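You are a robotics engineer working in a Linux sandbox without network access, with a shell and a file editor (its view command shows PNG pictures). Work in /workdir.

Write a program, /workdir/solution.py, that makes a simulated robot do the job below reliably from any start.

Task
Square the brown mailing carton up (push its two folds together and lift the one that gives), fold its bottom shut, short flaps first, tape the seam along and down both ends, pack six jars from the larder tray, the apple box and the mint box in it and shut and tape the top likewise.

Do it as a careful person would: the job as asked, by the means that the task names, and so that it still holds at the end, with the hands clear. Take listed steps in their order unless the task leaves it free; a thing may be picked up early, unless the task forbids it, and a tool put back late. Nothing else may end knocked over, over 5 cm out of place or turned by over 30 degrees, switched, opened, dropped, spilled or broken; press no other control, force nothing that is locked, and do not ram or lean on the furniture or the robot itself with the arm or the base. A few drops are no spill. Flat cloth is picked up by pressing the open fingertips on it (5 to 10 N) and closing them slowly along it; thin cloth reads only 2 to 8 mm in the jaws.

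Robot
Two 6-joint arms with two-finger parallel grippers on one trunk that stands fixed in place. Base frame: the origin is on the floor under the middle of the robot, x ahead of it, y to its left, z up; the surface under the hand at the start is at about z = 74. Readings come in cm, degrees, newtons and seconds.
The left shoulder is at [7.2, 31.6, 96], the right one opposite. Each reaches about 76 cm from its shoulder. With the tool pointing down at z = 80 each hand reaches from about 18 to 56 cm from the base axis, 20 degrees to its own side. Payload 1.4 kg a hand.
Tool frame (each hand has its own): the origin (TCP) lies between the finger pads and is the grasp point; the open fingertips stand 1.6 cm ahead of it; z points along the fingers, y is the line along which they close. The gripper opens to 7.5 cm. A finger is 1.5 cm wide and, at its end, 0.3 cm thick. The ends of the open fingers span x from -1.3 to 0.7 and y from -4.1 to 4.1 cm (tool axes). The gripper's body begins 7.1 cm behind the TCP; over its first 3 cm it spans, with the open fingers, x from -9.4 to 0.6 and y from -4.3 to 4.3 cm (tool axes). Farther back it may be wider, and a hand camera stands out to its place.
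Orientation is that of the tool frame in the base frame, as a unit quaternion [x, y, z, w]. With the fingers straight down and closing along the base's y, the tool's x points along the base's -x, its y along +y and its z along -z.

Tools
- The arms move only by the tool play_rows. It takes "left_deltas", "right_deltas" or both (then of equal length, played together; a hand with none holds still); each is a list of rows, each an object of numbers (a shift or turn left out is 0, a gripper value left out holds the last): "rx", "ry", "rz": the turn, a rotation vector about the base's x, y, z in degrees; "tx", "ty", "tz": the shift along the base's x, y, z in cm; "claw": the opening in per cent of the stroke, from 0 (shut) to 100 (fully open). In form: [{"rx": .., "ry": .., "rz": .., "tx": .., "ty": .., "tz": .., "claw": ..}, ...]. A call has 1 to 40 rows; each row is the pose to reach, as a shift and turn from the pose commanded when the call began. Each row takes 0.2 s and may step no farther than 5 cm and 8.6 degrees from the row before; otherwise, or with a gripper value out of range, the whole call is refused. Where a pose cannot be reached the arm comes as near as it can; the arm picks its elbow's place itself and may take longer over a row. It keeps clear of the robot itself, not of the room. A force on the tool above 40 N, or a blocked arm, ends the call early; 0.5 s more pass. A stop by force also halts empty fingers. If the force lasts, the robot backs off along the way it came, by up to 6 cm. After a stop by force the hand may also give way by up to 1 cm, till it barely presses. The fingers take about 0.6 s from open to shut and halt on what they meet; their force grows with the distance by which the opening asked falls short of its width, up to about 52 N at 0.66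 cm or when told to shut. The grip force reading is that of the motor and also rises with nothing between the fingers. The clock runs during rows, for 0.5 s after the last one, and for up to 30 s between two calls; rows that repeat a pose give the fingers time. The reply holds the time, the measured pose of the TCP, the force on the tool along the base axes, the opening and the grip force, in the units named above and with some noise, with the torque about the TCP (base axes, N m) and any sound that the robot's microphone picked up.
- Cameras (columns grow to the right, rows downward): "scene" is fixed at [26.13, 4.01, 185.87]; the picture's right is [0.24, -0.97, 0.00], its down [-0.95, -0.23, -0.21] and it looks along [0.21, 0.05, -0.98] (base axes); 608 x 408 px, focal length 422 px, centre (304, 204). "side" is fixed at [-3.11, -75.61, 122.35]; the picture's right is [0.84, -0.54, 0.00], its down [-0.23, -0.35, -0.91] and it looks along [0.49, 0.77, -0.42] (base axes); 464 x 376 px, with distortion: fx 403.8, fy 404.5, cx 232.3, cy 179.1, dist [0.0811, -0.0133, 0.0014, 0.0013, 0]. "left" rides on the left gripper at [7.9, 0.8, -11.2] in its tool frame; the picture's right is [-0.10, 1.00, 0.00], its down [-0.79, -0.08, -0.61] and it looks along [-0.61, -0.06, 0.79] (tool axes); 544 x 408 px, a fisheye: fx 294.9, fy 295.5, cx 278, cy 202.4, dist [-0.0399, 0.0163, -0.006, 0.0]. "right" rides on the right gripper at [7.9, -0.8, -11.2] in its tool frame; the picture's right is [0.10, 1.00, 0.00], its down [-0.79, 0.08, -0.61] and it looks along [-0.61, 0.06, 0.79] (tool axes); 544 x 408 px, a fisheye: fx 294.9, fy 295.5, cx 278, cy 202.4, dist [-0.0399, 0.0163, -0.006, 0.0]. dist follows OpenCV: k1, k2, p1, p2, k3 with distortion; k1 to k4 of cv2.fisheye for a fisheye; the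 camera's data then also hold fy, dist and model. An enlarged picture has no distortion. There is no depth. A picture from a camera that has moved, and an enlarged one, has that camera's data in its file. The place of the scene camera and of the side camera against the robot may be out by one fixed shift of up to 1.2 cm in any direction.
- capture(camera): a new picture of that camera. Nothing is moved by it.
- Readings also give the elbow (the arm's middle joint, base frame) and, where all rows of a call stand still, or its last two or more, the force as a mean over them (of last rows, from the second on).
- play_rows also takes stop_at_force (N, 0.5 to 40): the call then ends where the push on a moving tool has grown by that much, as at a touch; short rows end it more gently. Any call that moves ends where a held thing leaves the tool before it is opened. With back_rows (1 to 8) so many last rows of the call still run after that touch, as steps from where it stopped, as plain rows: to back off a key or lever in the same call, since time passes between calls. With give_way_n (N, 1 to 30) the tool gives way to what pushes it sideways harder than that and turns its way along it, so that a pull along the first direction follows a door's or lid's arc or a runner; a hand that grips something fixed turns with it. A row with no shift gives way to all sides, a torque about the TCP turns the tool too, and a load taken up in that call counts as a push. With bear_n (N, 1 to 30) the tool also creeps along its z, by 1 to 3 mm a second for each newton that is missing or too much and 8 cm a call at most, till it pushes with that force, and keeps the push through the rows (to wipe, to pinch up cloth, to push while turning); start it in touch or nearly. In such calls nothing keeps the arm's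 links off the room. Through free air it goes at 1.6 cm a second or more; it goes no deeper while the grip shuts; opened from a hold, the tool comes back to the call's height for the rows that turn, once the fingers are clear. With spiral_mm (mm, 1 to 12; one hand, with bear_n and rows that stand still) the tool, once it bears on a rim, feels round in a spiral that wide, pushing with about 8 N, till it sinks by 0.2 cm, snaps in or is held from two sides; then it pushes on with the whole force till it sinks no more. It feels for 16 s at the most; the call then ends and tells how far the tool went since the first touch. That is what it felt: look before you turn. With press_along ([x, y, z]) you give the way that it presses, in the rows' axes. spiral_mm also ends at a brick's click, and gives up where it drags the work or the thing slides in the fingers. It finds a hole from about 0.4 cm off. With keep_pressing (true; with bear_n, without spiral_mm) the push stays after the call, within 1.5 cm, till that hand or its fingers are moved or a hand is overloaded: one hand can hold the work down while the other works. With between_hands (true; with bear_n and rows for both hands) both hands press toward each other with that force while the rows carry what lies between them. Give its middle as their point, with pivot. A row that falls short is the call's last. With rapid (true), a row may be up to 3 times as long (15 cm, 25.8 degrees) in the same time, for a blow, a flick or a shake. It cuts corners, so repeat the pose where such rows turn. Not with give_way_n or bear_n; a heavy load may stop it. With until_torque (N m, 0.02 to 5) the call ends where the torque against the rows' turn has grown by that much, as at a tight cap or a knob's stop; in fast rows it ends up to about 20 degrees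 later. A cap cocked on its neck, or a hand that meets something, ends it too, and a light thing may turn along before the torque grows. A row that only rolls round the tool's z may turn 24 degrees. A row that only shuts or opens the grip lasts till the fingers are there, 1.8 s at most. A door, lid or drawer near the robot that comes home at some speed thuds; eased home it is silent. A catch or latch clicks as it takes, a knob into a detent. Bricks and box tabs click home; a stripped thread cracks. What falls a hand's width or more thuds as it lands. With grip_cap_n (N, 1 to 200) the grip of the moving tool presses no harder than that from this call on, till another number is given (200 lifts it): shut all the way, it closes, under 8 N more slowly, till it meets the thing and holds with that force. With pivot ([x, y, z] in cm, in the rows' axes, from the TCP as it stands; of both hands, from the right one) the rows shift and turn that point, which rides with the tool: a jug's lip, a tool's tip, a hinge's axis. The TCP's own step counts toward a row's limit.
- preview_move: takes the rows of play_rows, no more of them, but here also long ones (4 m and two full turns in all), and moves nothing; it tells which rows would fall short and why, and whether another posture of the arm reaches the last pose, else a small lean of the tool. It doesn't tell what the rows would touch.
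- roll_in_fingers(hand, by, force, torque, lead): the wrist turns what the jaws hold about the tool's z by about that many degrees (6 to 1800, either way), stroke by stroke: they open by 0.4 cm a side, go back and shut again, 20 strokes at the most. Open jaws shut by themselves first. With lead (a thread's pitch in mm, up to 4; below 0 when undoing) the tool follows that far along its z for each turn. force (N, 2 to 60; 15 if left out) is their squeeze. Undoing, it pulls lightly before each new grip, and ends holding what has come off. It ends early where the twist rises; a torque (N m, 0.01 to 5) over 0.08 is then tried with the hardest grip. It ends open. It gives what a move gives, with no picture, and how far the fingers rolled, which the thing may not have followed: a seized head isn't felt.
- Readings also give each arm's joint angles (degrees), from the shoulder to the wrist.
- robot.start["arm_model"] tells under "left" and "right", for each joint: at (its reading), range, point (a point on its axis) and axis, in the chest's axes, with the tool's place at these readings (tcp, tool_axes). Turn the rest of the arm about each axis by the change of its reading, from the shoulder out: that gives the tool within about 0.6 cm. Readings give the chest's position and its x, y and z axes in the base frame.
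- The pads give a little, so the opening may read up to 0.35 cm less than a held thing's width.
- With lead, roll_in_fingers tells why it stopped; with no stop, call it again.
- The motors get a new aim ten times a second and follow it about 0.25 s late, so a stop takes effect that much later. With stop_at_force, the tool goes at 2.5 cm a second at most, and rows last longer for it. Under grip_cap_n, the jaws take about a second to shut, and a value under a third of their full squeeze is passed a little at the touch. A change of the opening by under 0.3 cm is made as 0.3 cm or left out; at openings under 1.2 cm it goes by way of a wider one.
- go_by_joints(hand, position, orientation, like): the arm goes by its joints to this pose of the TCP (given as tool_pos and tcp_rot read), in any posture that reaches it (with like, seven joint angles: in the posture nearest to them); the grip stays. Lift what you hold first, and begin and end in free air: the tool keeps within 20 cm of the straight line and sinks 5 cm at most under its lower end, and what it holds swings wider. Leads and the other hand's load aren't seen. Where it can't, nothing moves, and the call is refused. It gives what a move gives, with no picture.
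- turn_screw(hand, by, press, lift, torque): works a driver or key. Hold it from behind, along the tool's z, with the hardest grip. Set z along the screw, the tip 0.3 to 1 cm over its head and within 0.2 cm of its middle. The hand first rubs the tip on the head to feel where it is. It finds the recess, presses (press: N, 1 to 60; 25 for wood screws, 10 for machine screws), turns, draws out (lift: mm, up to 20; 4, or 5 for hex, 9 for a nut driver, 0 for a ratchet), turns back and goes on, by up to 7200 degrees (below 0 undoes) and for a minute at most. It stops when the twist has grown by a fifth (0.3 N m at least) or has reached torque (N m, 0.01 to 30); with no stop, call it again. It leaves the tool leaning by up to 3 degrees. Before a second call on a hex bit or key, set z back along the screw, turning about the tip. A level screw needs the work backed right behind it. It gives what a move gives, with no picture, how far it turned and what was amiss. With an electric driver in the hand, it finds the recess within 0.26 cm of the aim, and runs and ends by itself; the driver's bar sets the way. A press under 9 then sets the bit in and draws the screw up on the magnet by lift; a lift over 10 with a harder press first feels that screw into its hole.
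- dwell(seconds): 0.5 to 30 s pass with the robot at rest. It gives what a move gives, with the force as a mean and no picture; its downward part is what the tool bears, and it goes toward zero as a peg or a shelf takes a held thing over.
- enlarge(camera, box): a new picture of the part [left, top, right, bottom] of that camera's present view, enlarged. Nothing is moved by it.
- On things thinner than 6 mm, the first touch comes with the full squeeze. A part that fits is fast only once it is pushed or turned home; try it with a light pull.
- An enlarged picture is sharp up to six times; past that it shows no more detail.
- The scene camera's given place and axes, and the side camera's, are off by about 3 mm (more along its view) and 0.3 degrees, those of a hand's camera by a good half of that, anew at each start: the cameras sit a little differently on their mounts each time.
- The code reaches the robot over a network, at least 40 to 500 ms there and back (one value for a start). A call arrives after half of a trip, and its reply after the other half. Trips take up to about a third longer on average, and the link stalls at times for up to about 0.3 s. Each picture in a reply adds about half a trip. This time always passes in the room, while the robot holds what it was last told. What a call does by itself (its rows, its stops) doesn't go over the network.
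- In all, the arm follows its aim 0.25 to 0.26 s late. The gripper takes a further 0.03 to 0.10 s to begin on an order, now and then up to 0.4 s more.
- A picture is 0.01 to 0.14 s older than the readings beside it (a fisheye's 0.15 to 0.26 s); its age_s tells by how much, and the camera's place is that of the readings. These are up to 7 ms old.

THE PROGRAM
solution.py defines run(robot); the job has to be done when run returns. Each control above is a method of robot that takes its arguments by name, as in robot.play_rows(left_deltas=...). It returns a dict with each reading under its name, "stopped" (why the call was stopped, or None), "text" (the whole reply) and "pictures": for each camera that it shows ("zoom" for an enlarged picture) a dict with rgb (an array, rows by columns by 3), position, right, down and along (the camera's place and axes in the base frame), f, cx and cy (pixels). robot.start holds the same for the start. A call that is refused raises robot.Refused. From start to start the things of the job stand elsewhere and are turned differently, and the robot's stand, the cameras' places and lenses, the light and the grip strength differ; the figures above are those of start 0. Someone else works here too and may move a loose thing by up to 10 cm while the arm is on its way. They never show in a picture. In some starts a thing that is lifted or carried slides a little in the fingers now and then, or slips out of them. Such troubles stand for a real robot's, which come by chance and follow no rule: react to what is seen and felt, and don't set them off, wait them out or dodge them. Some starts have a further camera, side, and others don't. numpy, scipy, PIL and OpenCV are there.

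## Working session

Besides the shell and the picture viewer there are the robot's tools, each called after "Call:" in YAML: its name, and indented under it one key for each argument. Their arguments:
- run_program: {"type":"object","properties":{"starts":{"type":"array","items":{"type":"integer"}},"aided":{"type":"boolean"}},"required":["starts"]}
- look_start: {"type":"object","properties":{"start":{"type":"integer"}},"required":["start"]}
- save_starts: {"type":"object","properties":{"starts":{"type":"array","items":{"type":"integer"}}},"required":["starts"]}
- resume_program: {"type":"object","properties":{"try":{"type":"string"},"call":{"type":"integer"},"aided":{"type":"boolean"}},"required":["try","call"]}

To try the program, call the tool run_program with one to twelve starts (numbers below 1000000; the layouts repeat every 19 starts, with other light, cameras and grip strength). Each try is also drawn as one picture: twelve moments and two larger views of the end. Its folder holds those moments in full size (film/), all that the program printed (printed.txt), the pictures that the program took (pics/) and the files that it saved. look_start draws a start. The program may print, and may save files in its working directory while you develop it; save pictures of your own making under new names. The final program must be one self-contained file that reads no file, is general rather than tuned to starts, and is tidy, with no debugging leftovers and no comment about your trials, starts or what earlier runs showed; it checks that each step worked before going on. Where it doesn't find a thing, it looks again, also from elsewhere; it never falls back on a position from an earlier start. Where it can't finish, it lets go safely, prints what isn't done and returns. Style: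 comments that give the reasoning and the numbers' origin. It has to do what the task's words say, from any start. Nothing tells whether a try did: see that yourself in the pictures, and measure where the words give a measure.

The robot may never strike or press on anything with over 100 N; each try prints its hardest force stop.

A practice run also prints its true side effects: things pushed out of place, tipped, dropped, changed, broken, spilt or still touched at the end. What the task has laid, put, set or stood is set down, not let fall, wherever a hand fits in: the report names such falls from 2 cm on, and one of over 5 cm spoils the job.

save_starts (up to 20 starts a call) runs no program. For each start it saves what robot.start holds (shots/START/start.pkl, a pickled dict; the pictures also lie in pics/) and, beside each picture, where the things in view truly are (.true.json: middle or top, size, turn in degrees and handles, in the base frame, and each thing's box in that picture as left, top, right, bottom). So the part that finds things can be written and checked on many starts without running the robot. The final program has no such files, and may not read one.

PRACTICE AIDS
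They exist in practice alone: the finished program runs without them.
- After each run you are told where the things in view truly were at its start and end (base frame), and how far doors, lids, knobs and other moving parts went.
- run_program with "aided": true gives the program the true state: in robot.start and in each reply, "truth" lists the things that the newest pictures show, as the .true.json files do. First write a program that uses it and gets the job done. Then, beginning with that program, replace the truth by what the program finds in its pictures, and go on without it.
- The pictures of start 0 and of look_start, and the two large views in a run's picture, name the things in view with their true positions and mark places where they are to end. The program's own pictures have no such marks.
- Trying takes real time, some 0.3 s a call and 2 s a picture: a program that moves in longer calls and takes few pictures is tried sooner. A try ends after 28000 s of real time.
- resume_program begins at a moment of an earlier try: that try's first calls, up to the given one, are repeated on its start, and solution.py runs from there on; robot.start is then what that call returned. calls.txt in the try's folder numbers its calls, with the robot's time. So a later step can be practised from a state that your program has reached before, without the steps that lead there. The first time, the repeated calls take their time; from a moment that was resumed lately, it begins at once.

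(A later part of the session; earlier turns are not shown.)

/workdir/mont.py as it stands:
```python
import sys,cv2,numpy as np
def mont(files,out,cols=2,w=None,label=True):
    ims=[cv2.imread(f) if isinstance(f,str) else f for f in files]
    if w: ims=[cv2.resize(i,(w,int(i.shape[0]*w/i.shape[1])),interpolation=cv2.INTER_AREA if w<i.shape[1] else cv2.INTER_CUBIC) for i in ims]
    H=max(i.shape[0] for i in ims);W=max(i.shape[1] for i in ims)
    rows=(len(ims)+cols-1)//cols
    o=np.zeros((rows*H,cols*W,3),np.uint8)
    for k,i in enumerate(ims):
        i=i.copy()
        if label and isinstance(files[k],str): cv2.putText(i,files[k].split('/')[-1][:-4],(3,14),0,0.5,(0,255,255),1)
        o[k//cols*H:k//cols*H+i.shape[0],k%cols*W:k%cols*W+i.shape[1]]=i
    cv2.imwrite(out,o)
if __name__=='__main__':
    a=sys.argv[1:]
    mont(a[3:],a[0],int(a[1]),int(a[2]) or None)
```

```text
truly, at the start (base frame, cm): brown mailing carton middle [43.8, 6.1, 74.2], turned -67.0 degrees; jar middle [49.5, 32.3, 77.7], turned -99.0 degrees; brown mailing carton inside top [39.9, 4.4, 81.9], turned -67.0 degrees; jar middle [41.6, 32.3, 77.7], turned -90.0 degrees; jar middle [57.4, 32.3, 77.7], turned -81.0 degrees; jar middle [41.6, 40.7, 77.7], turned -99.0 degrees; jar middle [57.4, 40.7, 77.7], turned -90.0 degrees; jar middle [49.5, 40.7, 77.7], turned -81.0 degrees; apple box middle [44.9, -39.4, 77.6], turned -81.0 degrees; mint box middle [57.8, -40.6, 77.6], turned -71.0 degrees; brown mailing carton front bottom flap middle [35.8, 2.7, 74.2], turned to 0.0 degrees (shut 90.0, open 0.0); brown mailing carton left bottom flap middle [34.8, 6.1, 74.8], turned to 0.0 degrees (shut 90.0, open 0.0); brown mailing carton back bottom flap middle [41.7, -11.1, 75.1], turned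 to 0.3 degrees (shut 90.0, open 0.0); brown mailing carton right bottom flap middle [43.4, -14.1, 74.4], turned to -0.0 degrees (shut 90.0, open 0.0); brown mailing carton left wall middle [42.4, 9.3, 74.8], turned to 2.0 degrees (shut 90.0, open 0.0); brown mailing carton back wall middle [49.6, -7.7, 75.1], turned to 178.0 degrees (shut 90.0, open 0.0)
truly, at the end (base frame, cm): brown mailing carton middle [45.0, 1.8, 79.0], turned -51.0 degrees; jar middle [33.0, -2.9, 78.0], turned -40.0 degrees; brown mailing carton inside top [39.1, -3.1, 74.8], turned -51.0 degrees; jar middle [33.6, 2.1, 78.0], turned -160.0 degrees; jar middle [40.0, 2.6, 78.0], turned -102.0 degrees; jar middle [38.8, -3.0, 77.6], turned -143.0 degrees; jar middle [43.8, -1.7, 77.9], turned -116.0 degrees; jar middle [36.4, -7.5, 77.8], turned 58.0 degrees; apple box middle [46.1, -7.9, 78.3], turned -47.0 degrees; mint box middle [40.8, -11.4, 78.3], turned -101.0 degrees; larder tray middle [49.5, 36.5, 74.7], turned -90.0 degrees; brown mailing carton back wall middle [33.5, -8.5, 79.0], turned to 92.6 degrees (shut 90.0, open 0.0); brown mailing carton right top flap middle [43.8, -9.2, 83.4], turned to 90.0 degrees (shut 90.0, open 0.0); brown mailing carton back top flap middle [36.5, -6.1, 83.8], turned to 90.3 degrees (shut 90.0, open 0.0); brown mailing carton left wall middle [32.2, 5.3, 79.0], turned to 87.4 degrees (shut 90.0, open 0.0); brown mailing carton right wall middle [46.3, -12.0, 79.0], turned to 87.4 degrees (shut 90.0, open 0.0)
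truly, parts that move: brown mailing carton front bottom flap turns from 90 (shut) to 0 (open) degrees: 0 at the start, 0 to 90.3 on the way, 90 at the end; brown mailing carton left bottom flap turns from 90 (shut) to 0 (open) degrees: 0 at the start, 0 to 99.9 on the way, 89.7 at the end; brown mailing carton back bottom flap turns from 90 (shut) to 0 (open) degrees: 0.3 at the start, -11.5 to 90.3 on the way, 90 at the end; brown mailing carton right bottom flap turns from 90 (shut) to 0 (open) degrees: -0 at the start, -0 to 107.4 on the way, 89.7 at the end; brown mailing carton left wall turns from 90 (shut) to 0 (open) degrees: 2 at the start, 2 to 135 on the way, 87.4 at the end; brown mailing carton back wall turns from 90 (shut) to 0 (open) degrees: 178 at the start, 45 to 178 on the way, 92.6 at the end; brown mailing carton left top flap turns from 90 (shut) to 0 (open) degrees: 0 at the start, 0 to 97.9 on the way, 90 at the end; brown mailing carton right wall turns from 90 (shut) to 0 (open) degrees: 2 at the start, 2 to 89.4 on the way, 87.4 at the end
Done: the carton is packed and taped.

start 280: the program ran to its end; ended at 951 s after 459 calls; force stops 0; side effects: none; picture: runs/105_start280/film.png
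truly, at the start (base frame, cm): jar middle [49.5, 45.7, 77.7], turned -81.0 degrees; brown mailing carton inside top [43.8, 17.5, 81.8], turned -90.0 degrees; jar middle [41.6, 37.3, 77.7], turned -90.0 degrees; jar middle [49.5, 37.3, 77.7], turned -99.0 degrees; jar middle [57.4, 45.7, 77.7], turned -90.0 degrees; jar middle [57.4, 37.3, 77.7], turned -81.0 degrees; jar middle [41.6, 45.7, 77.7], turned -99.0 degrees; apple box middle [45.5, -33.0, 77.6], turned -90.0 degrees; mint box middle [56.5, -33.0, 77.6], turned -90.0 degrees; brown mailing carton back bottom flap middle [39.4, 2.5, 75.1], turned to 0.0 degrees (shut 90.0, open 0.0); brown mailing carton right bottom flap middle [39.8, -1.0, 74.4], turned to -0.0 degrees (shut 90.0, open 0.0); brown mailing carton back wall middle [48.1, 2.5, 75.1], turned to 178.0 degrees (shut 90.0, open 0.0); brown mailing carton right wall middle [48.0, -1.0, 74.4], turned to 2.0 degrees (shut 90.0, open 0.0); brown mailing carton front bottom flap middle [39.4, 17.5, 74.2], turned to 0.0 degrees (shut 90.0, open 0.0); brown mailing carton left bottom flap middle [39.8, 21.0, 74.8], turned to 0.0 degrees (shut 90.0, open 0.0); brown mailing carton back top flap middle [56.7, 2.5, 75.1], turned to 0.0 degrees (shut 90.0, open 0.0)
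truly, at the end (base frame, cm): brown mailing carton middle [45.9, 1.3, 79.0], turned -56.0 degrees; jar middle [32.8, -2.1, 78.0], turned -45.0 degrees; brown mailing carton inside top [39.5, -2.9, 74.8], turned -56.0 degrees; jar middle [34.4, 3.3, 78.0], turned -166.0 degrees; jar middle [40.6, 2.9, 78.0], turned -125.0 degrees; jar middle [38.5, -2.4, 77.6], turned -131.0 degrees; jar middle [43.9, -1.9, 77.8], turned -137.0 degrees; jar middle [36.1, -6.9, 77.8], turned 174.0 degrees; apple box middle [45.8, -8.0, 78.3], turned -53.0 degrees; mint box middle [40.1, -11.0, 78.3], turned -107.0 degrees; larder tray middle [49.5, 41.5, 74.7], turned -90.0 degrees; brown mailing carton right top flap middle [43.6, -9.1, 83.4], turned to 90.0 degrees (shut 90.0, open 0.0); brown mailing carton back wall middle [33.2, -7.3, 79.0], turned to 90.5 degrees (shut 90.0, open 0.0); brown mailing carton right wall middle [45.7, -12.3, 79.0], turned to 89.5 degrees (shut 90.0, open 0.0); brown mailing carton back top flap middle [36.3, -5.2, 83.8], turned to 90.3 degrees (shut 90.0, open 0.0); brown mailing carton left wall middle [33.3, 6.3, 79.0], turned to 89.5 degrees (shut 90.0, open 0.0)
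truly, parts that move: brown mailing carton back bottom flap turns from 90 (shut) to 0 (open) degrees: 0 at the start, -12.4 to 90.3 on the way, 90 at the end; brown mailing carton right bottom flap turns from 90 (shut) to 0 (open) degrees: -0 at the start, -0 to 108.4 on the way, 89.7 at the end; brown mailing carton back wall turns from 90 (shut) to 0 (open) degrees: 178 at the start, 45 to 178 on the way, 90.5 at the end; brown mailing carton right wall turns from 90 (shut) to 0 (open) degrees: 2 at the start, 2 to 135 on the way, 89.5 at the end; brown mailing carton front bottom flap turns from 90 (shut) to 0 (open) degrees: 0 at the start, -1.4 to 90.3 on the way, 90 at the end; brown mailing carton left bottom flap turns from 90 (shut) to 0 (open) degrees: 0 at the start, 0 to 101.1 on the way, 89.7 at the end; brown mailing carton back top flap turns from 90 (shut) to 0 (open) degrees: 0 at the start, -1.3 to 90.3 on the way, 90.3 at the end; brown mailing carton left wall turns from 90 (shut) to 0 (open) degrees: 2 at the start, 2 to 103.3 on the way, 89.5 at the end
Done: the carton is packed and taped.

start 281: the program ran to its end; ended at 927 s after 454 calls; force stops 0; side effects: none; picture: runs/105_start281/film.png
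truly, at the start (base frame, cm): brown mailing carton middle [43.5, 17.1, 74.2], turned -88.0 degrees; jar middle [49.5, 37.3, 77.7], turned -99.0 degrees; brown mailing carton inside top [39.2, 17.0, 81.8], turned -88.0 degrees; jar middle [57.4, 45.7, 77.7], turned -90.0 degrees; jar middle [41.6, 37.3, 77.7], turned -90.0 degrees; jar middle [49.5, 45.7, 77.7], turned -81.0 degrees; jar middle [41.6, 45.7, 77.7], turned -99.0 degrees; jar middle [57.4, 37.3, 77.7], turned -81.0 degrees; apple box middle [47.4, -34.6, 77.6], turned -64.0 degrees; mint box middle [56.5, -35.3, 77.6], turned -87.0 degrees; brown mailing carton back bottom flap middle [35.2, 1.9, 75.1], turned to 0.0 degrees (shut 90.0, open 0.0); brown mailing carton back wall middle [43.9, 2.2, 75.1], turned to 178.0 degrees (shut 90.0, open 0.0); brown mailing carton front bottom flap middle [34.8, 16.9, 74.2], turned to 0.0 degrees (shut 90.0, open 0.0); brown mailing carton left bottom flap middle [35.1, 20.4, 74.8], turned to 0.0 degrees (shut 90.0, open 0.0); brown mailing carton back top flap middle [52.5, 2.4, 75.1], turned to 0.0 degrees (shut 90.0, open 0.0); brown mailing carton left wall middle [43.4, 20.7, 74.8], turned to 2.0 degrees (shut 90.0, open 0.0)
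truly, at the end (base frame, cm): brown mailing carton middle [45.1, 4.1, 79.0], turned -47.0 degrees; jar middle [33.0, -1.4, 78.0], turned -45.0 degrees; brown mailing carton inside top [39.4, -1.1, 74.8], turned -47.0 degrees; jar middle [33.7, 4.0, 78.0], turned -148.0 degrees; jar middle [39.8, 4.6, 78.0], turned -98.0 degrees; jar middle [38.8, -0.8, 77.6], turned -141.0 degrees; jar middle [44.1, 0.4, 77.9], turned -113.0 degrees; jar middle [37.2, -5.5, 77.8], turned -42.0 degrees; apple box middle [46.7, -5.0, 78.3], turned -44.0 degrees; mint box middle [41.8, -9.1, 78.3], turned -98.0 degrees; larder tray middle [49.5, 41.5, 74.7], turned -90.0 degrees; brown mailing carton back wall middle [34.2, -6.7, 79.0], turned to 92.6 degrees (shut 90.0, open 0.0); brown mailing carton back top flap middle [37.0, -4.2, 83.8], turned to 90.3 degrees (shut 90.0, open 0.0); brown mailing carton right top flap middle [44.5, -6.8, 83.4], turned to 90.0 degrees (shut 90.0, open 0.0); brown mailing carton left wall middle [32.1, 6.9, 79.0], turned to 87.4 degrees (shut 90.0, open 0.0); brown mailing carton left top flap middle [34.8, 4.2, 83.4], turned to 90.0 degrees (shut 90.0, open 0.0)
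truly, parts that move: brown mailing carton back bottom flap turns from 90 (shut) to 0 (open) degrees: 0 at the start, -10.2 to 90.3 on the way, 90 at the end; brown mailing carton back wall turns from 90 (shut) to 0 (open) degrees: 178 at the start, 45 to 178 on the way, 92.6 at the end; brown mailing carton front bottom flap turns from 90 (shut) to 0 (open) degrees: 0 at the start, 0 to 90.3 on the way, 90 at the end; brown mailing carton left bottom flap turns from 90 (shut) to 0 (open) degrees: 0 at the start, 0 to 102.9 on the way, 89.7 at the end; brown mailing carton back top flap turns from 90 (shut) to 0 (open) degrees: 0 at the start, -1.5 to 90.3 on the way, 90.3 at the end; brown mailing carton left wall turns from 90 (shut) to 0 (open) degrees: 2 at the start, 2 to 101.1 on the way, 87.4 at the end; brown mailing carton left top flap turns from 90 (shut) to 0 (open) degrees: 0 at the start, 0 to 98 on the way, 90 at the end; brown mailing carton front top flap turns from 90 (shut) to 0 (open) degrees: 0 at the start, -6.7 to 90.3 on the way, 90.3 at the end
Done: the carton is packed and taped.

start 282: the program ran to its end; ended at 1004 s after 446 calls; force stops 0; side effects: none; picture: runs/105_start282/film.png
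truly, at the start (base frame, cm): brown mailing carton middle [40.5, 8.6, 74.2], turned -95.0 degrees; jar middle [36.6, 32.3, 77.7], turned -90.0 degrees; brown mailing carton inside top [36.3, 8.9, 81.8], turned -95.0 degrees; jar middle [44.5, 40.7, 77.7], turned -81.0 degrees; jar middle [52.4, 40.7, 77.7], turned -90.0 degrees; jar middle [44.5, 32.3, 77.7], turned -99.0 degrees; jar middle [52.4, 32.3, 77.7], turned -81.0 degrees; jar middle [36.6, 40.7, 77.7], turned -99.0 degrees; apple box middle [42.1, -37.8, 77.6], turned -76.0 degrees; mint box middle [49.2, -38.5, 77.6], turned -74.0 degrees; brown mailing carton back bottom flap middle [30.7, -5.7, 75.1], turned to 0.0 degrees (shut 90.0, open 0.0); brown mailing carton right bottom flap middle [30.8, -9.2, 74.4], turned to -0.0 degrees (shut 90.0, open 0.0); brown mailing carton back wall middle [39.3, -6.4, 75.1], turned to 178.0 degrees (shut 90.0, open 0.0); brown mailing carton front bottom flap middle [31.9, 9.3, 74.2], turned to 0.0 degrees (shut 90.0, open 0.0); brown mailing carton left bottom flap middle [32.5, 12.7, 74.8], turned to 0.0 degrees (shut 90.0, open 0.0); brown mailing carton left wall middle [40.8, 12.1, 74.8], turned to 2.0 degrees (shut 90.0, open 0.0)
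truly, at the end (base frame, cm): brown mailing carton middle [45.6, 1.6, 79.0], turned -46.0 degrees; jar middle [33.8, -3.8, 78.0], turned -36.0 degrees; brown mailing carton inside top [40.0, -3.7, 74.8], turned -46.0 degrees; jar middle [34.0, 1.5, 78.0], turned -158.0 degrees; jar middle [40.4, 2.2, 78.0], turned 172.0 degrees; jar middle [39.5, -3.3, 77.6], turned -120.0 degrees; jar middle [44.6, -1.8, 77.8], turned -170.0 degrees; jar middle [37.8, -8.0, 77.8], turned 19.0 degrees; apple box middle [47.7, -7.9, 78.3], turned -42.0 degrees; mint box middle [42.5, -12.3, 78.3], turned 83.0 degrees; larder tray middle [44.5, 36.5, 74.7], turned -90.0 degrees; red tape gun middle [48.5, -25.6, 76.9], turned 5.0 degrees; brown mailing carton back wall middle [34.9, -9.4, 79.0], turned to 92.6 degrees (shut 90.0, open 0.0); brown mailing carton back top flap middle [37.7, -6.8, 83.8], turned to 90.3 degrees (shut 90.0, open 0.0); brown mailing carton right top flap middle [45.2, -9.3, 83.4], turned to 90.0 degrees (shut 90.0, open 0.0); brown mailing carton right wall middle [48.0, -12.0, 79.0], turned to 87.4 degrees (shut 90.0, open 0.0)
truly, parts that move: brown mailing carton back bottom flap turns from 90 (shut) to 0 (open) degrees: 0 at the start, -12.5 to 90.3 on the way, 90 at the end; brown mailing carton right bottom flap turns from 90 (shut) to 0 (open) degrees: -0 at the start, -0 to 110.7 on the way, 89.7 at the end; brown mailing carton back wall turns from 90 (shut) to 0 (open) degrees: 178 at the start, 45 to 178 on the way, 92.6 at the end; brown mailing carton front bottom flap turns from 90 (shut) to 0 (open) degrees: 0 at the start, 0 to 90.3 on the way, 90 at the end; brown mailing carton left bottom flap turns from 90 (shut) to 0 (open) degrees: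 0 at the start, 0 to 108.5 on the way, 89.7 at the end; brown mailing carton left wall turns from 90 (shut) to 0 (open) degrees: 2 at the start, 2 to 102 on the way, 87.4 at the end; brown mailing carton left top flap turns from 90 (shut) to 0 (open) degrees: 0 at the start, -0.4 to 103 on the way, 90 at the end; brown mailing carton right wall turns from 90 (shut) to 0 (open) degrees: 2 at the start, 2 to 135 on the way, 87.4 at the end
Done: the carton is packed and taped.

start 283: the program ran to its end; ended at 979 s after 458 calls; force stops 0; side effects: none; picture: runs/105_start283/film.png
truly, at the start (base frame, cm): brown mailing carton middle [41.9, 4.4, 74.2], turned -64.0 degrees; jar middle [49.5, 27.3, 77.7], turned -99.0 degrees; brown mailing carton inside top [38.1, 2.5, 81.8], turned -64.0 degrees; jar middle [41.6, 35.7, 77.7], turned -99.0 degrees; jar middle [49.5, 35.7, 77.7], turned -81.0 degrees; jar middle [57.4, 35.7, 77.7], turned -90.0 degrees; jar middle [57.4, 27.3, 77.7], turned -81.0 degrees; jar middle [41.6, 27.3, 77.7], turned -90.0 degrees; apple box middle [46.9, -43.6, 77.6], turned -105.0 degrees; mint box middle [56.9, -42.1, 77.6], turned -77.0 degrees; larder tray middle [49.5, 31.5, 74.7], turned -90.0 degrees; brown mailing carton front bottom flap middle [34.2, 0.5, 74.2], turned to 0.0 degrees (shut 90.0, open 0.0); brown mailing carton left bottom flap middle [33.0, 3.9, 74.8], turned to 0.0 degrees (shut 90.0, open 0.0); brown mailing carton back bottom flap middle [40.8, -12.9, 75.1], turned to 0.0 degrees (shut 90.0, open 0.0); brown mailing carton left top flap middle [47.8, 11.2, 74.8], turned to 0.0 degrees (shut 90.0, open 0.0); brown mailing carton left wall middle [40.4, 7.5, 74.8], turned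 to 2.0 degrees (shut 90.0, open 0.0)
truly, at the end (base frame, cm): brown mailing carton middle [46.6, 2.7, 79.0], turned -50.0 degrees; jar middle [34.7, -1.9, 78.0], turned -42.0 degrees; brown mailing carton inside top [40.8, -2.3, 74.8], turned -50.0 degrees; jar middle [35.2, 3.5, 78.0], turned -160.0 degrees; jar middle [41.6, 3.5, 78.0], turned -118.0 degrees; jar middle [40.4, -2.1, 77.6], turned -124.0 degrees; jar middle [45.5, -0.8, 77.9], turned -115.0 degrees; jar middle [38.0, -6.6, 77.8], turned 56.0 degrees; apple box middle [48.1, -6.7, 78.3], turned -47.0 degrees; mint box middle [42.6, -10.6, 78.3], turned -101.0 degrees; larder tray middle [49.5, 31.5, 74.7], turned -90.0 degrees; brown mailing carton back wall middle [35.3, -7.8, 79.0], turned to 92.6 degrees (shut 90.0, open 0.0); red tape gun middle [55.9, -28.6, 76.9], turned -10.0 degrees; brown mailing carton back top flap middle [38.2, -5.3, 83.8], turned to 90.3 degrees (shut 90.0, open 0.0); brown mailing carton right top flap middle [45.6, -8.3, 83.4], turned to 90.0 degrees (shut 90.0, open 0.0); brown mailing carton left wall middle [33.7, 6.0, 79.0], turned to 87.4 degrees (shut 90.0, open 0.0)
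truly, parts that move: brown mailing carton front bottom flap turns from 90 (shut) to 0 (open) degrees: 0 at the start, -1.3 to 90.3 on the way, 90 at the end; brown mailing carton left bottom flap turns from 90 (shut) to 0 (open) degrees: 0 at the start, 0 to 104 on the way, 89.7 at the end; brown mailing carton back bottom flap turns from 90 (shut) to 0 (open) degrees: 0 at the start, -12.1 to 90.3 on the way, 90 at the end; brown mailing carton left top flap turns from 90 (shut) to 0 (open) degrees: 0 at the start, 0 to 99.2 on the way, 90 at the end; brown mailing carton left wall turns from 90 (shut) to 0 (open) degrees: 2 at the start, 2 to 135 on the way, 87.4 at the end; brown mailing carton right bottom flap turns from 90 (shut) to 0 (open) degrees: -0 at the start, -0 to 109.7 on the way, 89.7 at the end; brown mailing carton right wall turns from 90 (shut) to 0 (open) degrees: 2 at the start, 2 to 135 on the way, 87.4 at the end; brown mailing carton back wall turns from 90 (shut) to 0 (open) degrees: 178 at the start, 45 to 178 on the way, 92.6 at the end
Done: the carton is packed and taped.

start 284: the program ran to its end; ended at 441 s after 185 calls; force stops 0; side effects: none; picture: runs/105_start284/film.png
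truly, at the start (base frame, cm): brown mailing carton middle [39.3, 6.5, 74.2], turned -72.0 degrees; jar middle [36.6, 27.3, 77.7], turned -90.0 degrees; brown mailing carton inside top [35.3, 5.2, 81.8], turned -72.0 degrees; jar middle [36.6, 35.7, 77.7], turned -99.0 degrees; jar middle [52.4, 35.7, 77.7], turned -90.0 degrees; jar middle [44.5, 35.7, 77.7], turned -81.0 degrees; jar middle [44.5, 27.3, 77.7], turned -99.0 degrees; jar middle [52.4, 27.3, 77.7], turned -81.0 degrees; apple box middle [37.7, -44.4, 77.6], turned -100.0 degrees; mint box middle [50.7, -44.4, 77.6], turned -99.0 degrees; red tape gun middle [46.9, -25.9, 76.9], turned 18.0 degrees; brown mailing carton right bottom flap middle [37.2, -13.7, 74.4], turned to -0.0 degrees (shut 90.0, open 0.0); larder tray middle [44.5, 31.5, 74.7], turned -90.0 degrees; brown mailing carton back bottom flap middle [35.7, -10.5, 75.1], turned to 0.0 degrees (shut 90.0, open 0.0); brown mailing carton right wall middle [45.0, -11.2, 74.4], turned to 2.0 degrees (shut 90.0, open 0.0); brown mailing carton back wall middle [43.9, -7.8, 75.1], turned to 178.0 degrees (shut 90.0, open 0.0)
truly, at the end (base frame, cm): brown mailing carton middle [34.8, -11.6, 86.4], turned -52.0 degrees; jar middle [36.6, 27.3, 77.7], turned -90.0 degrees; brown mailing carton inside top [40.9, -6.8, 90.6], turned -52.0 degrees; jar middle [36.6, 35.7, 77.7], turned -99.0 degrees; jar middle [52.4, 35.7, 77.7], turned -90.0 degrees; jar middle [44.5, 35.7, 77.7], turned -81.0 degrees; jar middle [44.5, 27.3, 77.7], turned -99.0 degrees; jar middle [52.4, 27.3, 77.7], turned -81.0 degrees; apple box middle [37.7, -44.4, 77.6], turned -100.0 degrees; mint box middle [50.7, -44.4, 77.6], turned -99.0 degrees; larder tray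 middle [44.5, 31.5, 74.7], turned -90.0 degrees; brown mailing carton front bottom flap middle [37.2, -9.7, 93.5], turned to 52.7 degrees (shut 90.0, open 0.0); brown mailing carton right bottom flap middle [45.7, -12.8, 90.9], turned to 88.6 degrees (shut 90.0, open 0.0); brown mailing carton right wall middle [47.9, -15.8, 86.4], turned to 87.9 degrees (shut 90.0, open 0.0); brown mailing carton front top flap middle [34.9, -11.5, 77.8], turned to 1.1 degrees (shut 90.0, open 0.0); brown mailing carton right top flap middle [47.9, -15.8, 78.2], turned to 0.9 degrees (shut 90.0, open 0.0)
truly, parts that move: brown mailing carton right bottom flap turns from 90 (shut) to 0 (open) degrees: -0 at the start, -0 to 109 on the way, 88.6 at the end; brown mailing carton back bottom flap turns from 90 (shut) to 0 (open) degrees: 0 at the start, -12.3 to 90.3 on the way, 52.7 at the end; brown mailing carton right wall turns from 90 (shut) to 0 (open) degrees: 2 at the start, 2 to 135 on the way, 87.9 at the end; brown mailing carton back wall turns from 90 (shut) to 0 (open) degrees: 178 at the start, 45 to 178 on the way, 92.1 at the end; brown mailing carton left top flap turns from 90 (shut) to 0 (open) degrees: 0 at the start, 0 to 1.4 on the way, 1.3 at the end; brown mailing carton left wall turns from 90 (shut) to 0 (open) degrees: 2 at the start, 2 to 100.9 on the way, 87.9 at the end; brown mailing carton front top flap turns from 90 (shut) to 0 (open) degrees: 0 at the start, 0 to 1.3 on the way, 1.1 at the end; brown mailing carton right top flap turns from 90 (shut) to 0 (open) degrees: -0 at the start, -0 to 0.9 on the way, 0.9 at the end
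Not done: tape the bottom, turn the carton over, pack jar 1, pack jar 2, pack jar 3, pack jar 4, pack jar 5, pack jar 6, pack the apple box, pack the mint box, fold the top shut, tape the top, put the tape gun back (the tape gun is out of reach).

start 285: the program ran to its end; ended at 974 s after 457 calls; force stops 0; side effects: none; picture: runs/105_start285/film.png
truly, at the start (base frame, cm): brown mailing carton middle [41.0, 13.6, 74.2], turned -87.0 degrees; jar middle [36.6, 40.7, 77.7], turned -99.0 degrees; brown mailing carton inside top [36.8, 13.4, 81.8], turned -87.0 degrees; jar middle [44.5, 32.3, 77.7], turned -99.0 degrees; jar middle [52.4, 40.7, 77.7], turned -90.0 degrees; jar middle [44.5, 40.7, 77.7], turned -81.0 degrees; jar middle [52.4, 32.3, 77.7], turned -81.0 degrees; jar middle [36.6, 32.3, 77.7], turned -90.0 degrees; apple box middle [39.9, -38.1, 77.6], turned -88.0 degrees; mint box middle [54.3, -39.4, 77.6], turned -67.0 degrees; brown mailing carton back bottom flap middle [33.2, -1.8, 75.1], turned to 0.0 degrees (shut 90.0, open 0.0); brown mailing carton left bottom flap middle [32.6, 16.7, 74.8], turned to 0.0 degrees (shut 90.0, open 0.0); brown mailing carton back wall middle [41.8, -1.3, 75.1], turned to 178.0 degrees (shut 90.0, open 0.0); larder tray middle [44.5, 36.5, 74.7], turned -90.0 degrees; brown mailing carton left wall middle [40.9, 17.1, 74.8], turned to 2.0 degrees (shut 90.0, open 0.0); brown mailing carton front bottom flap middle [32.4, 13.2, 74.2], turned to 0.0 degrees (shut 90.0, open 0.0)
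truly, at the end (base frame, cm): brown mailing carton middle [46.0, 5.9, 79.0], turned -42.0 degrees; jar middle [34.7, 0.0, 78.0], turned -33.0 degrees; brown mailing carton inside top [40.8, 0.2, 74.8], turned -42.0 degrees; jar middle [34.8, 5.0, 78.0], turned -151.0 degrees; jar middle [40.7, 6.0, 78.0], turned 174.0 degrees; jar middle [40.5, 0.3, 77.6], turned -117.0 degrees; jar middle [45.1, 2.3, 77.8], turned -153.0 degrees; jar middle [38.8, -4.4, 77.8], turned 19.0 degrees; apple box middle [48.6, -3.2, 78.3], turned -39.0 degrees; mint box middle [43.9, -8.0, 78.3], turned -93.0 degrees; larder tray middle [44.5, 36.5, 74.7], turned -90.0 degrees; red tape gun middle [47.5, -21.5, 76.9], turned 7.0 degrees; brown mailing carton left wall middle [32.7, 7.6, 79.0], turned to 87.7 degrees (shut 90.0, open 0.0); brown mailing carton left top flap middle [35.7, 5.1, 83.4], turned to 90.0 degrees (shut 90.0, open 0.0); brown mailing carton back wall middle [36.1, -5.8, 79.0], turned to 92.3 degrees (shut 90.0, open 0.0); brown mailing carton back top flap middle [38.6, -3.0, 83.8], turned to 90.3 degrees (shut 90.0, open 0.0)
truly, parts that move: brown mailing carton back bottom flap turns from 90 (shut) to 0 (open) degrees: 0 at the start, -10.9 to 90.3 on the way, 90 at the end; brown mailing carton left bottom flap turns from 90 (shut) to 0 (open) degrees: 0 at the start, 0 to 101.7 on the way, 89.7 at the end; brown mailing carton back wall turns from 90 (shut) to 0 (open) degrees: 178 at the start, 45 to 178 on the way, 92.3 at the end; brown mailing carton left wall turns from 90 (shut) to 0 (open) degrees: 2 at the start, 2 to 101.8 on the way, 87.7 at the end; brown mailing carton front bottom flap turns from 90 (shut) to 0 (open) degrees: 0 at the start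, 0 to 90.3 on the way, 90 at the end; brown mailing carton left top flap turns from 90 (shut) to 0 (open) degrees: 0 at the start, 0 to 98.3 on the way, 90 at the end; brown mailing carton front top flap turns from 90 (shut) to 0 (open) degrees: 0 at the start, -11.2 to 90.3 on the way, 90.3 at the end; brown mailing carton right top flap turns from 90 (shut) to 0 (open) degrees: -0 at the start, -0 to 101.3 on the way, 90 at the end
Done: the carton is packed and taped.

start 286: the program ran to its end; ended at 1018 s after 507 calls; force stops 0; side effects: none; picture: runs/105_start286/film.png
truly, at the start (base frame, cm): brown mailing carton middle [49.0, -10.9, 74.2], turned -113.0 degrees; jar middle [46.6, 17.3, 77.7], turned -90.0 degrees; brown mailing carton inside top [45.1, -9.3, 81.9], turned -113.0 degrees; jar middle [62.4, 17.3, 77.7], turned -81.0 degrees; jar middle [62.4, 25.7, 77.7], turned -90.0 degrees; jar middle [46.6, 25.7, 77.7], turned -99.0 degrees; jar middle [54.5, 25.7, 77.7], turned -81.0 degrees; jar middle [54.5, 17.3, 77.7], turned -99.0 degrees; apple box middle [48.6, -54.3, 77.6], turned -89.0 degrees; mint box middle [64.2, -55.4, 77.6], turned -102.0 degrees; brown mailing carton back bottom flap middle [35.2, -21.4, 75.1], turned to 0.0 degrees (shut 90.0, open 0.0); brown mailing carton right bottom flap middle [34.2, -24.8, 74.4], turned to -0.0 degrees (shut 90.0, open 0.0); brown mailing carton front bottom flap middle [41.0, -7.6, 74.2], turned to 0.0 degrees (shut 90.0, open 0.0); brown mailing carton back wall middle [43.2, -24.8, 75.1], turned to 178.0 degrees (shut 90.0, open 0.0); brown mailing carton left bottom flap middle [42.7, -4.5, 74.9], turned to 0.0 degrees (shut 90.0, open 0.0); brown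 mailing carton right wall middle [41.8, -28.0, 74.4], turned to 2.0 degrees (shut 90.0, open 0.0)
truly, at the end (base frame, cm): brown mailing carton middle [45.2, 3.0, 79.0], turned -49.0 degrees; jar middle [33.2, -2.2, 78.0], turned -40.0 degrees; brown mailing carton inside top [39.3, -2.0, 74.8], turned -49.0 degrees; jar middle [33.9, 3.3, 78.0], turned -160.0 degrees; jar middle [40.1, 3.4, 78.0], turned 98.0 degrees; jar middle [38.5, -1.7, 77.6], turned 131.0 degrees; jar middle [43.6, -1.1, 77.9], turned 125.0 degrees; jar middle [37.4, -6.6, 77.8], turned -52.0 degrees; apple box middle [46.2, -6.3, 78.3], turned -45.0 degrees; mint box middle [41.2, -10.3, 78.3], turned -100.0 degrees; red tape gun middle [56.6, -36.9, 76.9], turned 0.0 degrees; brown mailing carton back wall middle [33.9, -7.5, 79.0], turned to 92.6 degrees (shut 90.0, open 0.0); brown mailing carton back top flap middle [36.8, -5.0, 83.8], turned to 90.3 degrees (shut 90.0, open 0.0); brown mailing carton right top flap middle [44.2, -8.0, 83.4], turned to 90.0 degrees (shut 90.0, open 0.0); brown mailing carton right wall middle [46.8, -10.8, 79.0], turned to 87.4 degrees (shut 90.0, open 0.0); brown mailing carton left wall middle [32.2, 6.2, 79.0], turned to 87.4 degrees (shut 90.0, open 0.0)
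truly, parts that move: brown mailing carton back bottom flap turns from 90 (shut) to 0 (open) degrees: 0 at the start, -11.3 to 90.4 on the way, 90 at the end; brown mailing carton right bottom flap turns from 90 (shut) to 0 (open) degrees: -0 at the start, -0 to 108.2 on the way, 89.7 at the end; brown mailing carton front bottom flap turns from 90 (shut) to 0 (open) degrees: 0 at the start, -0.6 to 90.3 on the way, 90 at the end; brown mailing carton back wall turns from 90 (shut) to 0 (open) degrees: 178 at the start, 45 to 178 on the way, 92.6 at the end; brown mailing carton left bottom flap turns from 90 (shut) to 0 (open) degrees: 0 at the start, 0 to 112 on the way, 89.7 at the end; brown mailing carton right wall turns from 90 (shut) to 0 (open) degrees: 2 at the start, 2 to 135 on the way, 87.4 at the end; brown mailing carton back top flap turns from 90 (shut) to 0 (open) degrees: 0.3 at the start, -1.4 to 90.3 on the way, 90.3 at the end; brown mailing carton right top flap turns from 90 (shut) to 0 (open) degrees: -0 at the start, -0 to 101.2 on the way, 90 at the end
Done: the carton is packed and taped.

start 287: the program ran to its end; ended at 938 s after 481 calls; force stops 1, the hardest at 40 N; side effects: none; picture: runs/105_start287/film.png
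truly, at the start (base frame, cm): brown mailing carton middle [42.4, 0.3, 74.2], turned -110.0 degrees; jar middle [57.4, 30.7, 77.7], turned -90.0 degrees; brown mailing carton inside top [38.4, 1.7, 81.8], turned -110.0 degrees; jar middle [57.4, 22.3, 77.7], turned -81.0 degrees; jar middle [49.5, 30.7, 77.7], turned -81.0 degrees; jar middle [49.5, 22.3, 77.7], turned -99.0 degrees; jar middle [41.6, 30.7, 77.7], turned -99.0 degrees; jar middle [41.6, 22.3, 77.7], turned -90.0 degrees; apple box middle [43.8, -51.8, 77.6], turned -102.0 degrees; mint box middle [56.1, -49.3, 77.6], turned -58.0 degrees; brown mailing carton back bottom flap middle [29.1, -10.8, 75.1], turned to 0.0 degrees (shut 90.0, open 0.0); brown mailing carton back wall middle [37.1, -13.8, 75.1], turned to 178.0 degrees (shut 90.0, open 0.0); brown mailing carton right bottom flap middle [28.2, -14.2, 74.4], turned to -0.0 degrees (shut 90.0, open 0.0); brown mailing carton right wall middle [35.9, -17.1, 74.4], turned to 2.0 degrees (shut 90.0, open 0.0); brown mailing carton back top flap middle [45.2, -16.8, 75.1], turned to 0.0 degrees (shut 90.0, open 0.0); brown mailing carton right top flap middle [43.6, -19.9, 74.4], turned to -0.0 degrees (shut 90.0, open 0.0)
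truly, at the end (base frame, cm): brown mailing carton middle [46.6, 2.9, 79.0], turned -50.0 degrees; jar middle [34.8, -1.8, 78.0], turned -40.0 degrees; brown mailing carton inside top [40.7, -2.1, 74.8], turned -50.0 degrees; jar middle [35.4, 3.1, 78.0], turned -159.0 degrees; jar middle [41.6, 3.7, 78.0], turned -118.0 degrees; jar middle [40.5, -1.8, 77.6], turned -124.0 degrees; jar middle [45.9, -1.0, 77.9], turned -105.0 degrees; jar middle [38.3, -6.3, 77.8], turned 58.0 degrees; apple box middle [48.2, -6.6, 78.3], turned -47.0 degrees; mint box middle [42.7, -10.1, 78.3], turned -101.0 degrees; red tape gun middle [52.8, -31.4, 76.9], turned 16.0 degrees; larder tray middle [49.5, 26.5, 74.7], turned -90.0 degrees; brown mailing carton back wall middle [35.3, -7.5, 79.0], turned to 92.6 degrees (shut 90.0, open 0.0); brown mailing carton back top flap middle [38.2, -5.1, 83.8], turned to 90.3 degrees (shut 90.0, open 0.0); brown mailing carton right top flap middle [45.6, -8.1, 83.4], turned to 90.0 degrees (shut 90.0, open 0.0); brown mailing carton right wall middle [48.1, -10.9, 79.0], turned to 87.4 degrees (shut 90.0, open 0.0)
truly, parts that move: brown mailing carton back bottom flap turns from 90 (shut) to 0 (open) degrees: 0 at the start, -11.4 to 90.3 on the way, 90 at the end; brown mailing carton back wall turns from 90 (shut) to 0 (open) degrees: 178 at the start, 45 to 178 on the way, 92.6 at the end; brown mailing carton right bottom flap turns from 90 (shut) to 0 (open) degrees: -0 at the start, -0 to 108.2 on the way, 89.7 at the end; brown mailing carton right wall turns from 90 (shut) to 0 (open) degrees: 2 at the start, 2 to 135 on the way, 87.4 at the end; brown mailing carton back top flap turns from 90 (shut) to 0 (open) degrees: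 0 at the start, -1.3 to 90.3 on the way, 90.3 at the end; brown mailing carton right top flap turns from 90 (shut) to 0 (open) degrees: -0 at the start, -0 to 100.8 on the way, 90 at the end; brown mailing carton front top flap turns from 90 (shut) to 0 (open) degrees: 0 at the start, -9.4 to 90.4 on the way, 90.3 at the end; brown mailing carton left wall turns from 90 (shut) to 0 (open) degrees: 2 at the start, 2 to 135 on the way, 87.4 at the end
Done: the carton is packed and taped.
```

```bash
cd /workdir && cat ends2.py && python3 ends2.py 105; for d in runs/105_*; do echo $d $(ls $d/pics/*.png | wc -l); done; tail -75 runs/105_start284/calls.txt | cut -c1-200
```

```text
import sys,glob,re,cv2,os,numpy as np
from mont import mont
run=sys.argv[1]; ims=[]
for d in sorted(glob.glob('runs/%s_start*'%run)):
    P=sorted((int(f.split('_')[0]),f.split('_')[1][:-4]) for f in os.listdir(d+'/pics') if f.endswith('png'))
    got=[P[i+2] for i in range(len(P)-2) if P[i][1]=='zoom' and P[i+1]==(P[i][0]+1,'right') and P[i+2][0]-P[i+1][0]>=9 and P[i+2][1]=='zoom']
    print(d[-3:],[(g[0]) for g in got])
    for k,_ in got:
        im=cv2.imread('%s/pics/%03d_zoom.png'%(d,k)); h,w=im.shape[:2]; im=im[h//2-150:h//2+150,w//2-150:w//2+150].copy()
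        cv2.putText(im,'%s pic %d'%(d[-3:],k),(3,14),0,0.5,(0,255,255),1); ims.append(im)
mont(ims,'ends.png',6,260)
272 [205, 554]
277 [217, 522]
278 [253, 527]
279 [218, 494]
280 [219, 496]
281 [216, 492]
282 [219, 487]
283 [233, 496]
284 [189]
285 [216, 492]
286 [221, 545]
287 [240, 515]
runs/105_start272 114
runs/105_start277 114
runs/105_start278 112
runs/105_start279 100
runs/105_start280 104
runs/105_start281 100
runs/105_start282 99
runs/105_start283 101
runs/105_start284 77
runs/105_start285 104
runs/105_start286 115
runs/105_start287 107
111 237.4 s enlarge
112 240.9 s play_rows
113 241.1 s enlarge
114 243.9 s play_rows
115 246.2 s play_rows
116 250.7 s play_rows
117 250.8 s enlarge
118 253.6 s play_rows
119 255.0 s play_rows
120 258.5 s play_rows
121 259.5 s play_rows
122 259.7 s enlarge
123 264.4 s play_rows
124 268.1 s play_rows
125 268.3 s enlarge
126 270.6 s play_rows
127 271.8 s play_rows
128 273.1 s play_rows
129 274.4 s play_rows
130 275.8 s play_rows
131 278.1 s play_rows
132 278.3 s enlarge
133 280.9 s play_rows
134 282.4 s play_rows
135 285.8 s play_rows
136 286.0 s enlarge
137 290.4 s play_rows
138 291.7 s play_rows
139 293.1 s play_rows
140 299.2 s play_rows
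141 299.4 s capture
142 300.6 s play_rows
143 302.9 s play_rows
144 304.4 s play_rows
145 305.8 s play_rows
146 311.9 s play_rows
147 312.1 s enlarge
148 313.2 s capture
149 315.8 s play_rows
150 317.0 s play_rows
151 318.5 s play_rows
152 322.5 s play_rows
153 323.7 s play_rows
154 326.2 s play_rows
155 329.8 s play_rows
156 329.9 s enlarge
157 335.4 s play_rows
158 337.6 s play_rows
159 337.7 s capture
160 337.9 s enlarge
161 338.1 s enlarge
162 338.4 s enlarge
163 338.6 s enlarge
164 341.4 s capture
165 341.6 s enlarge
166 341.8 s enlarge
167 342.0 s enlarge
168 342.2 s enlarge
169 343.7 s capture
170 343.9 s enlarge
171 344.2 s enlarge
172 344.4 s enlarge
173 344.6 s enlarge
174 355.1 s play_rows
175 357.2 s play_rows
176 357.3 s enlarge
177 366.0 s enlarge
178 374.6 s enlarge
179 383.1 s enlarge
180 391.7 s enlarge
181 400.6 s enlarge
182 409.2 s enlarge
183 418.1 s enlarge
184 427.4 s enlarge
185 441.3 s enlarge
```

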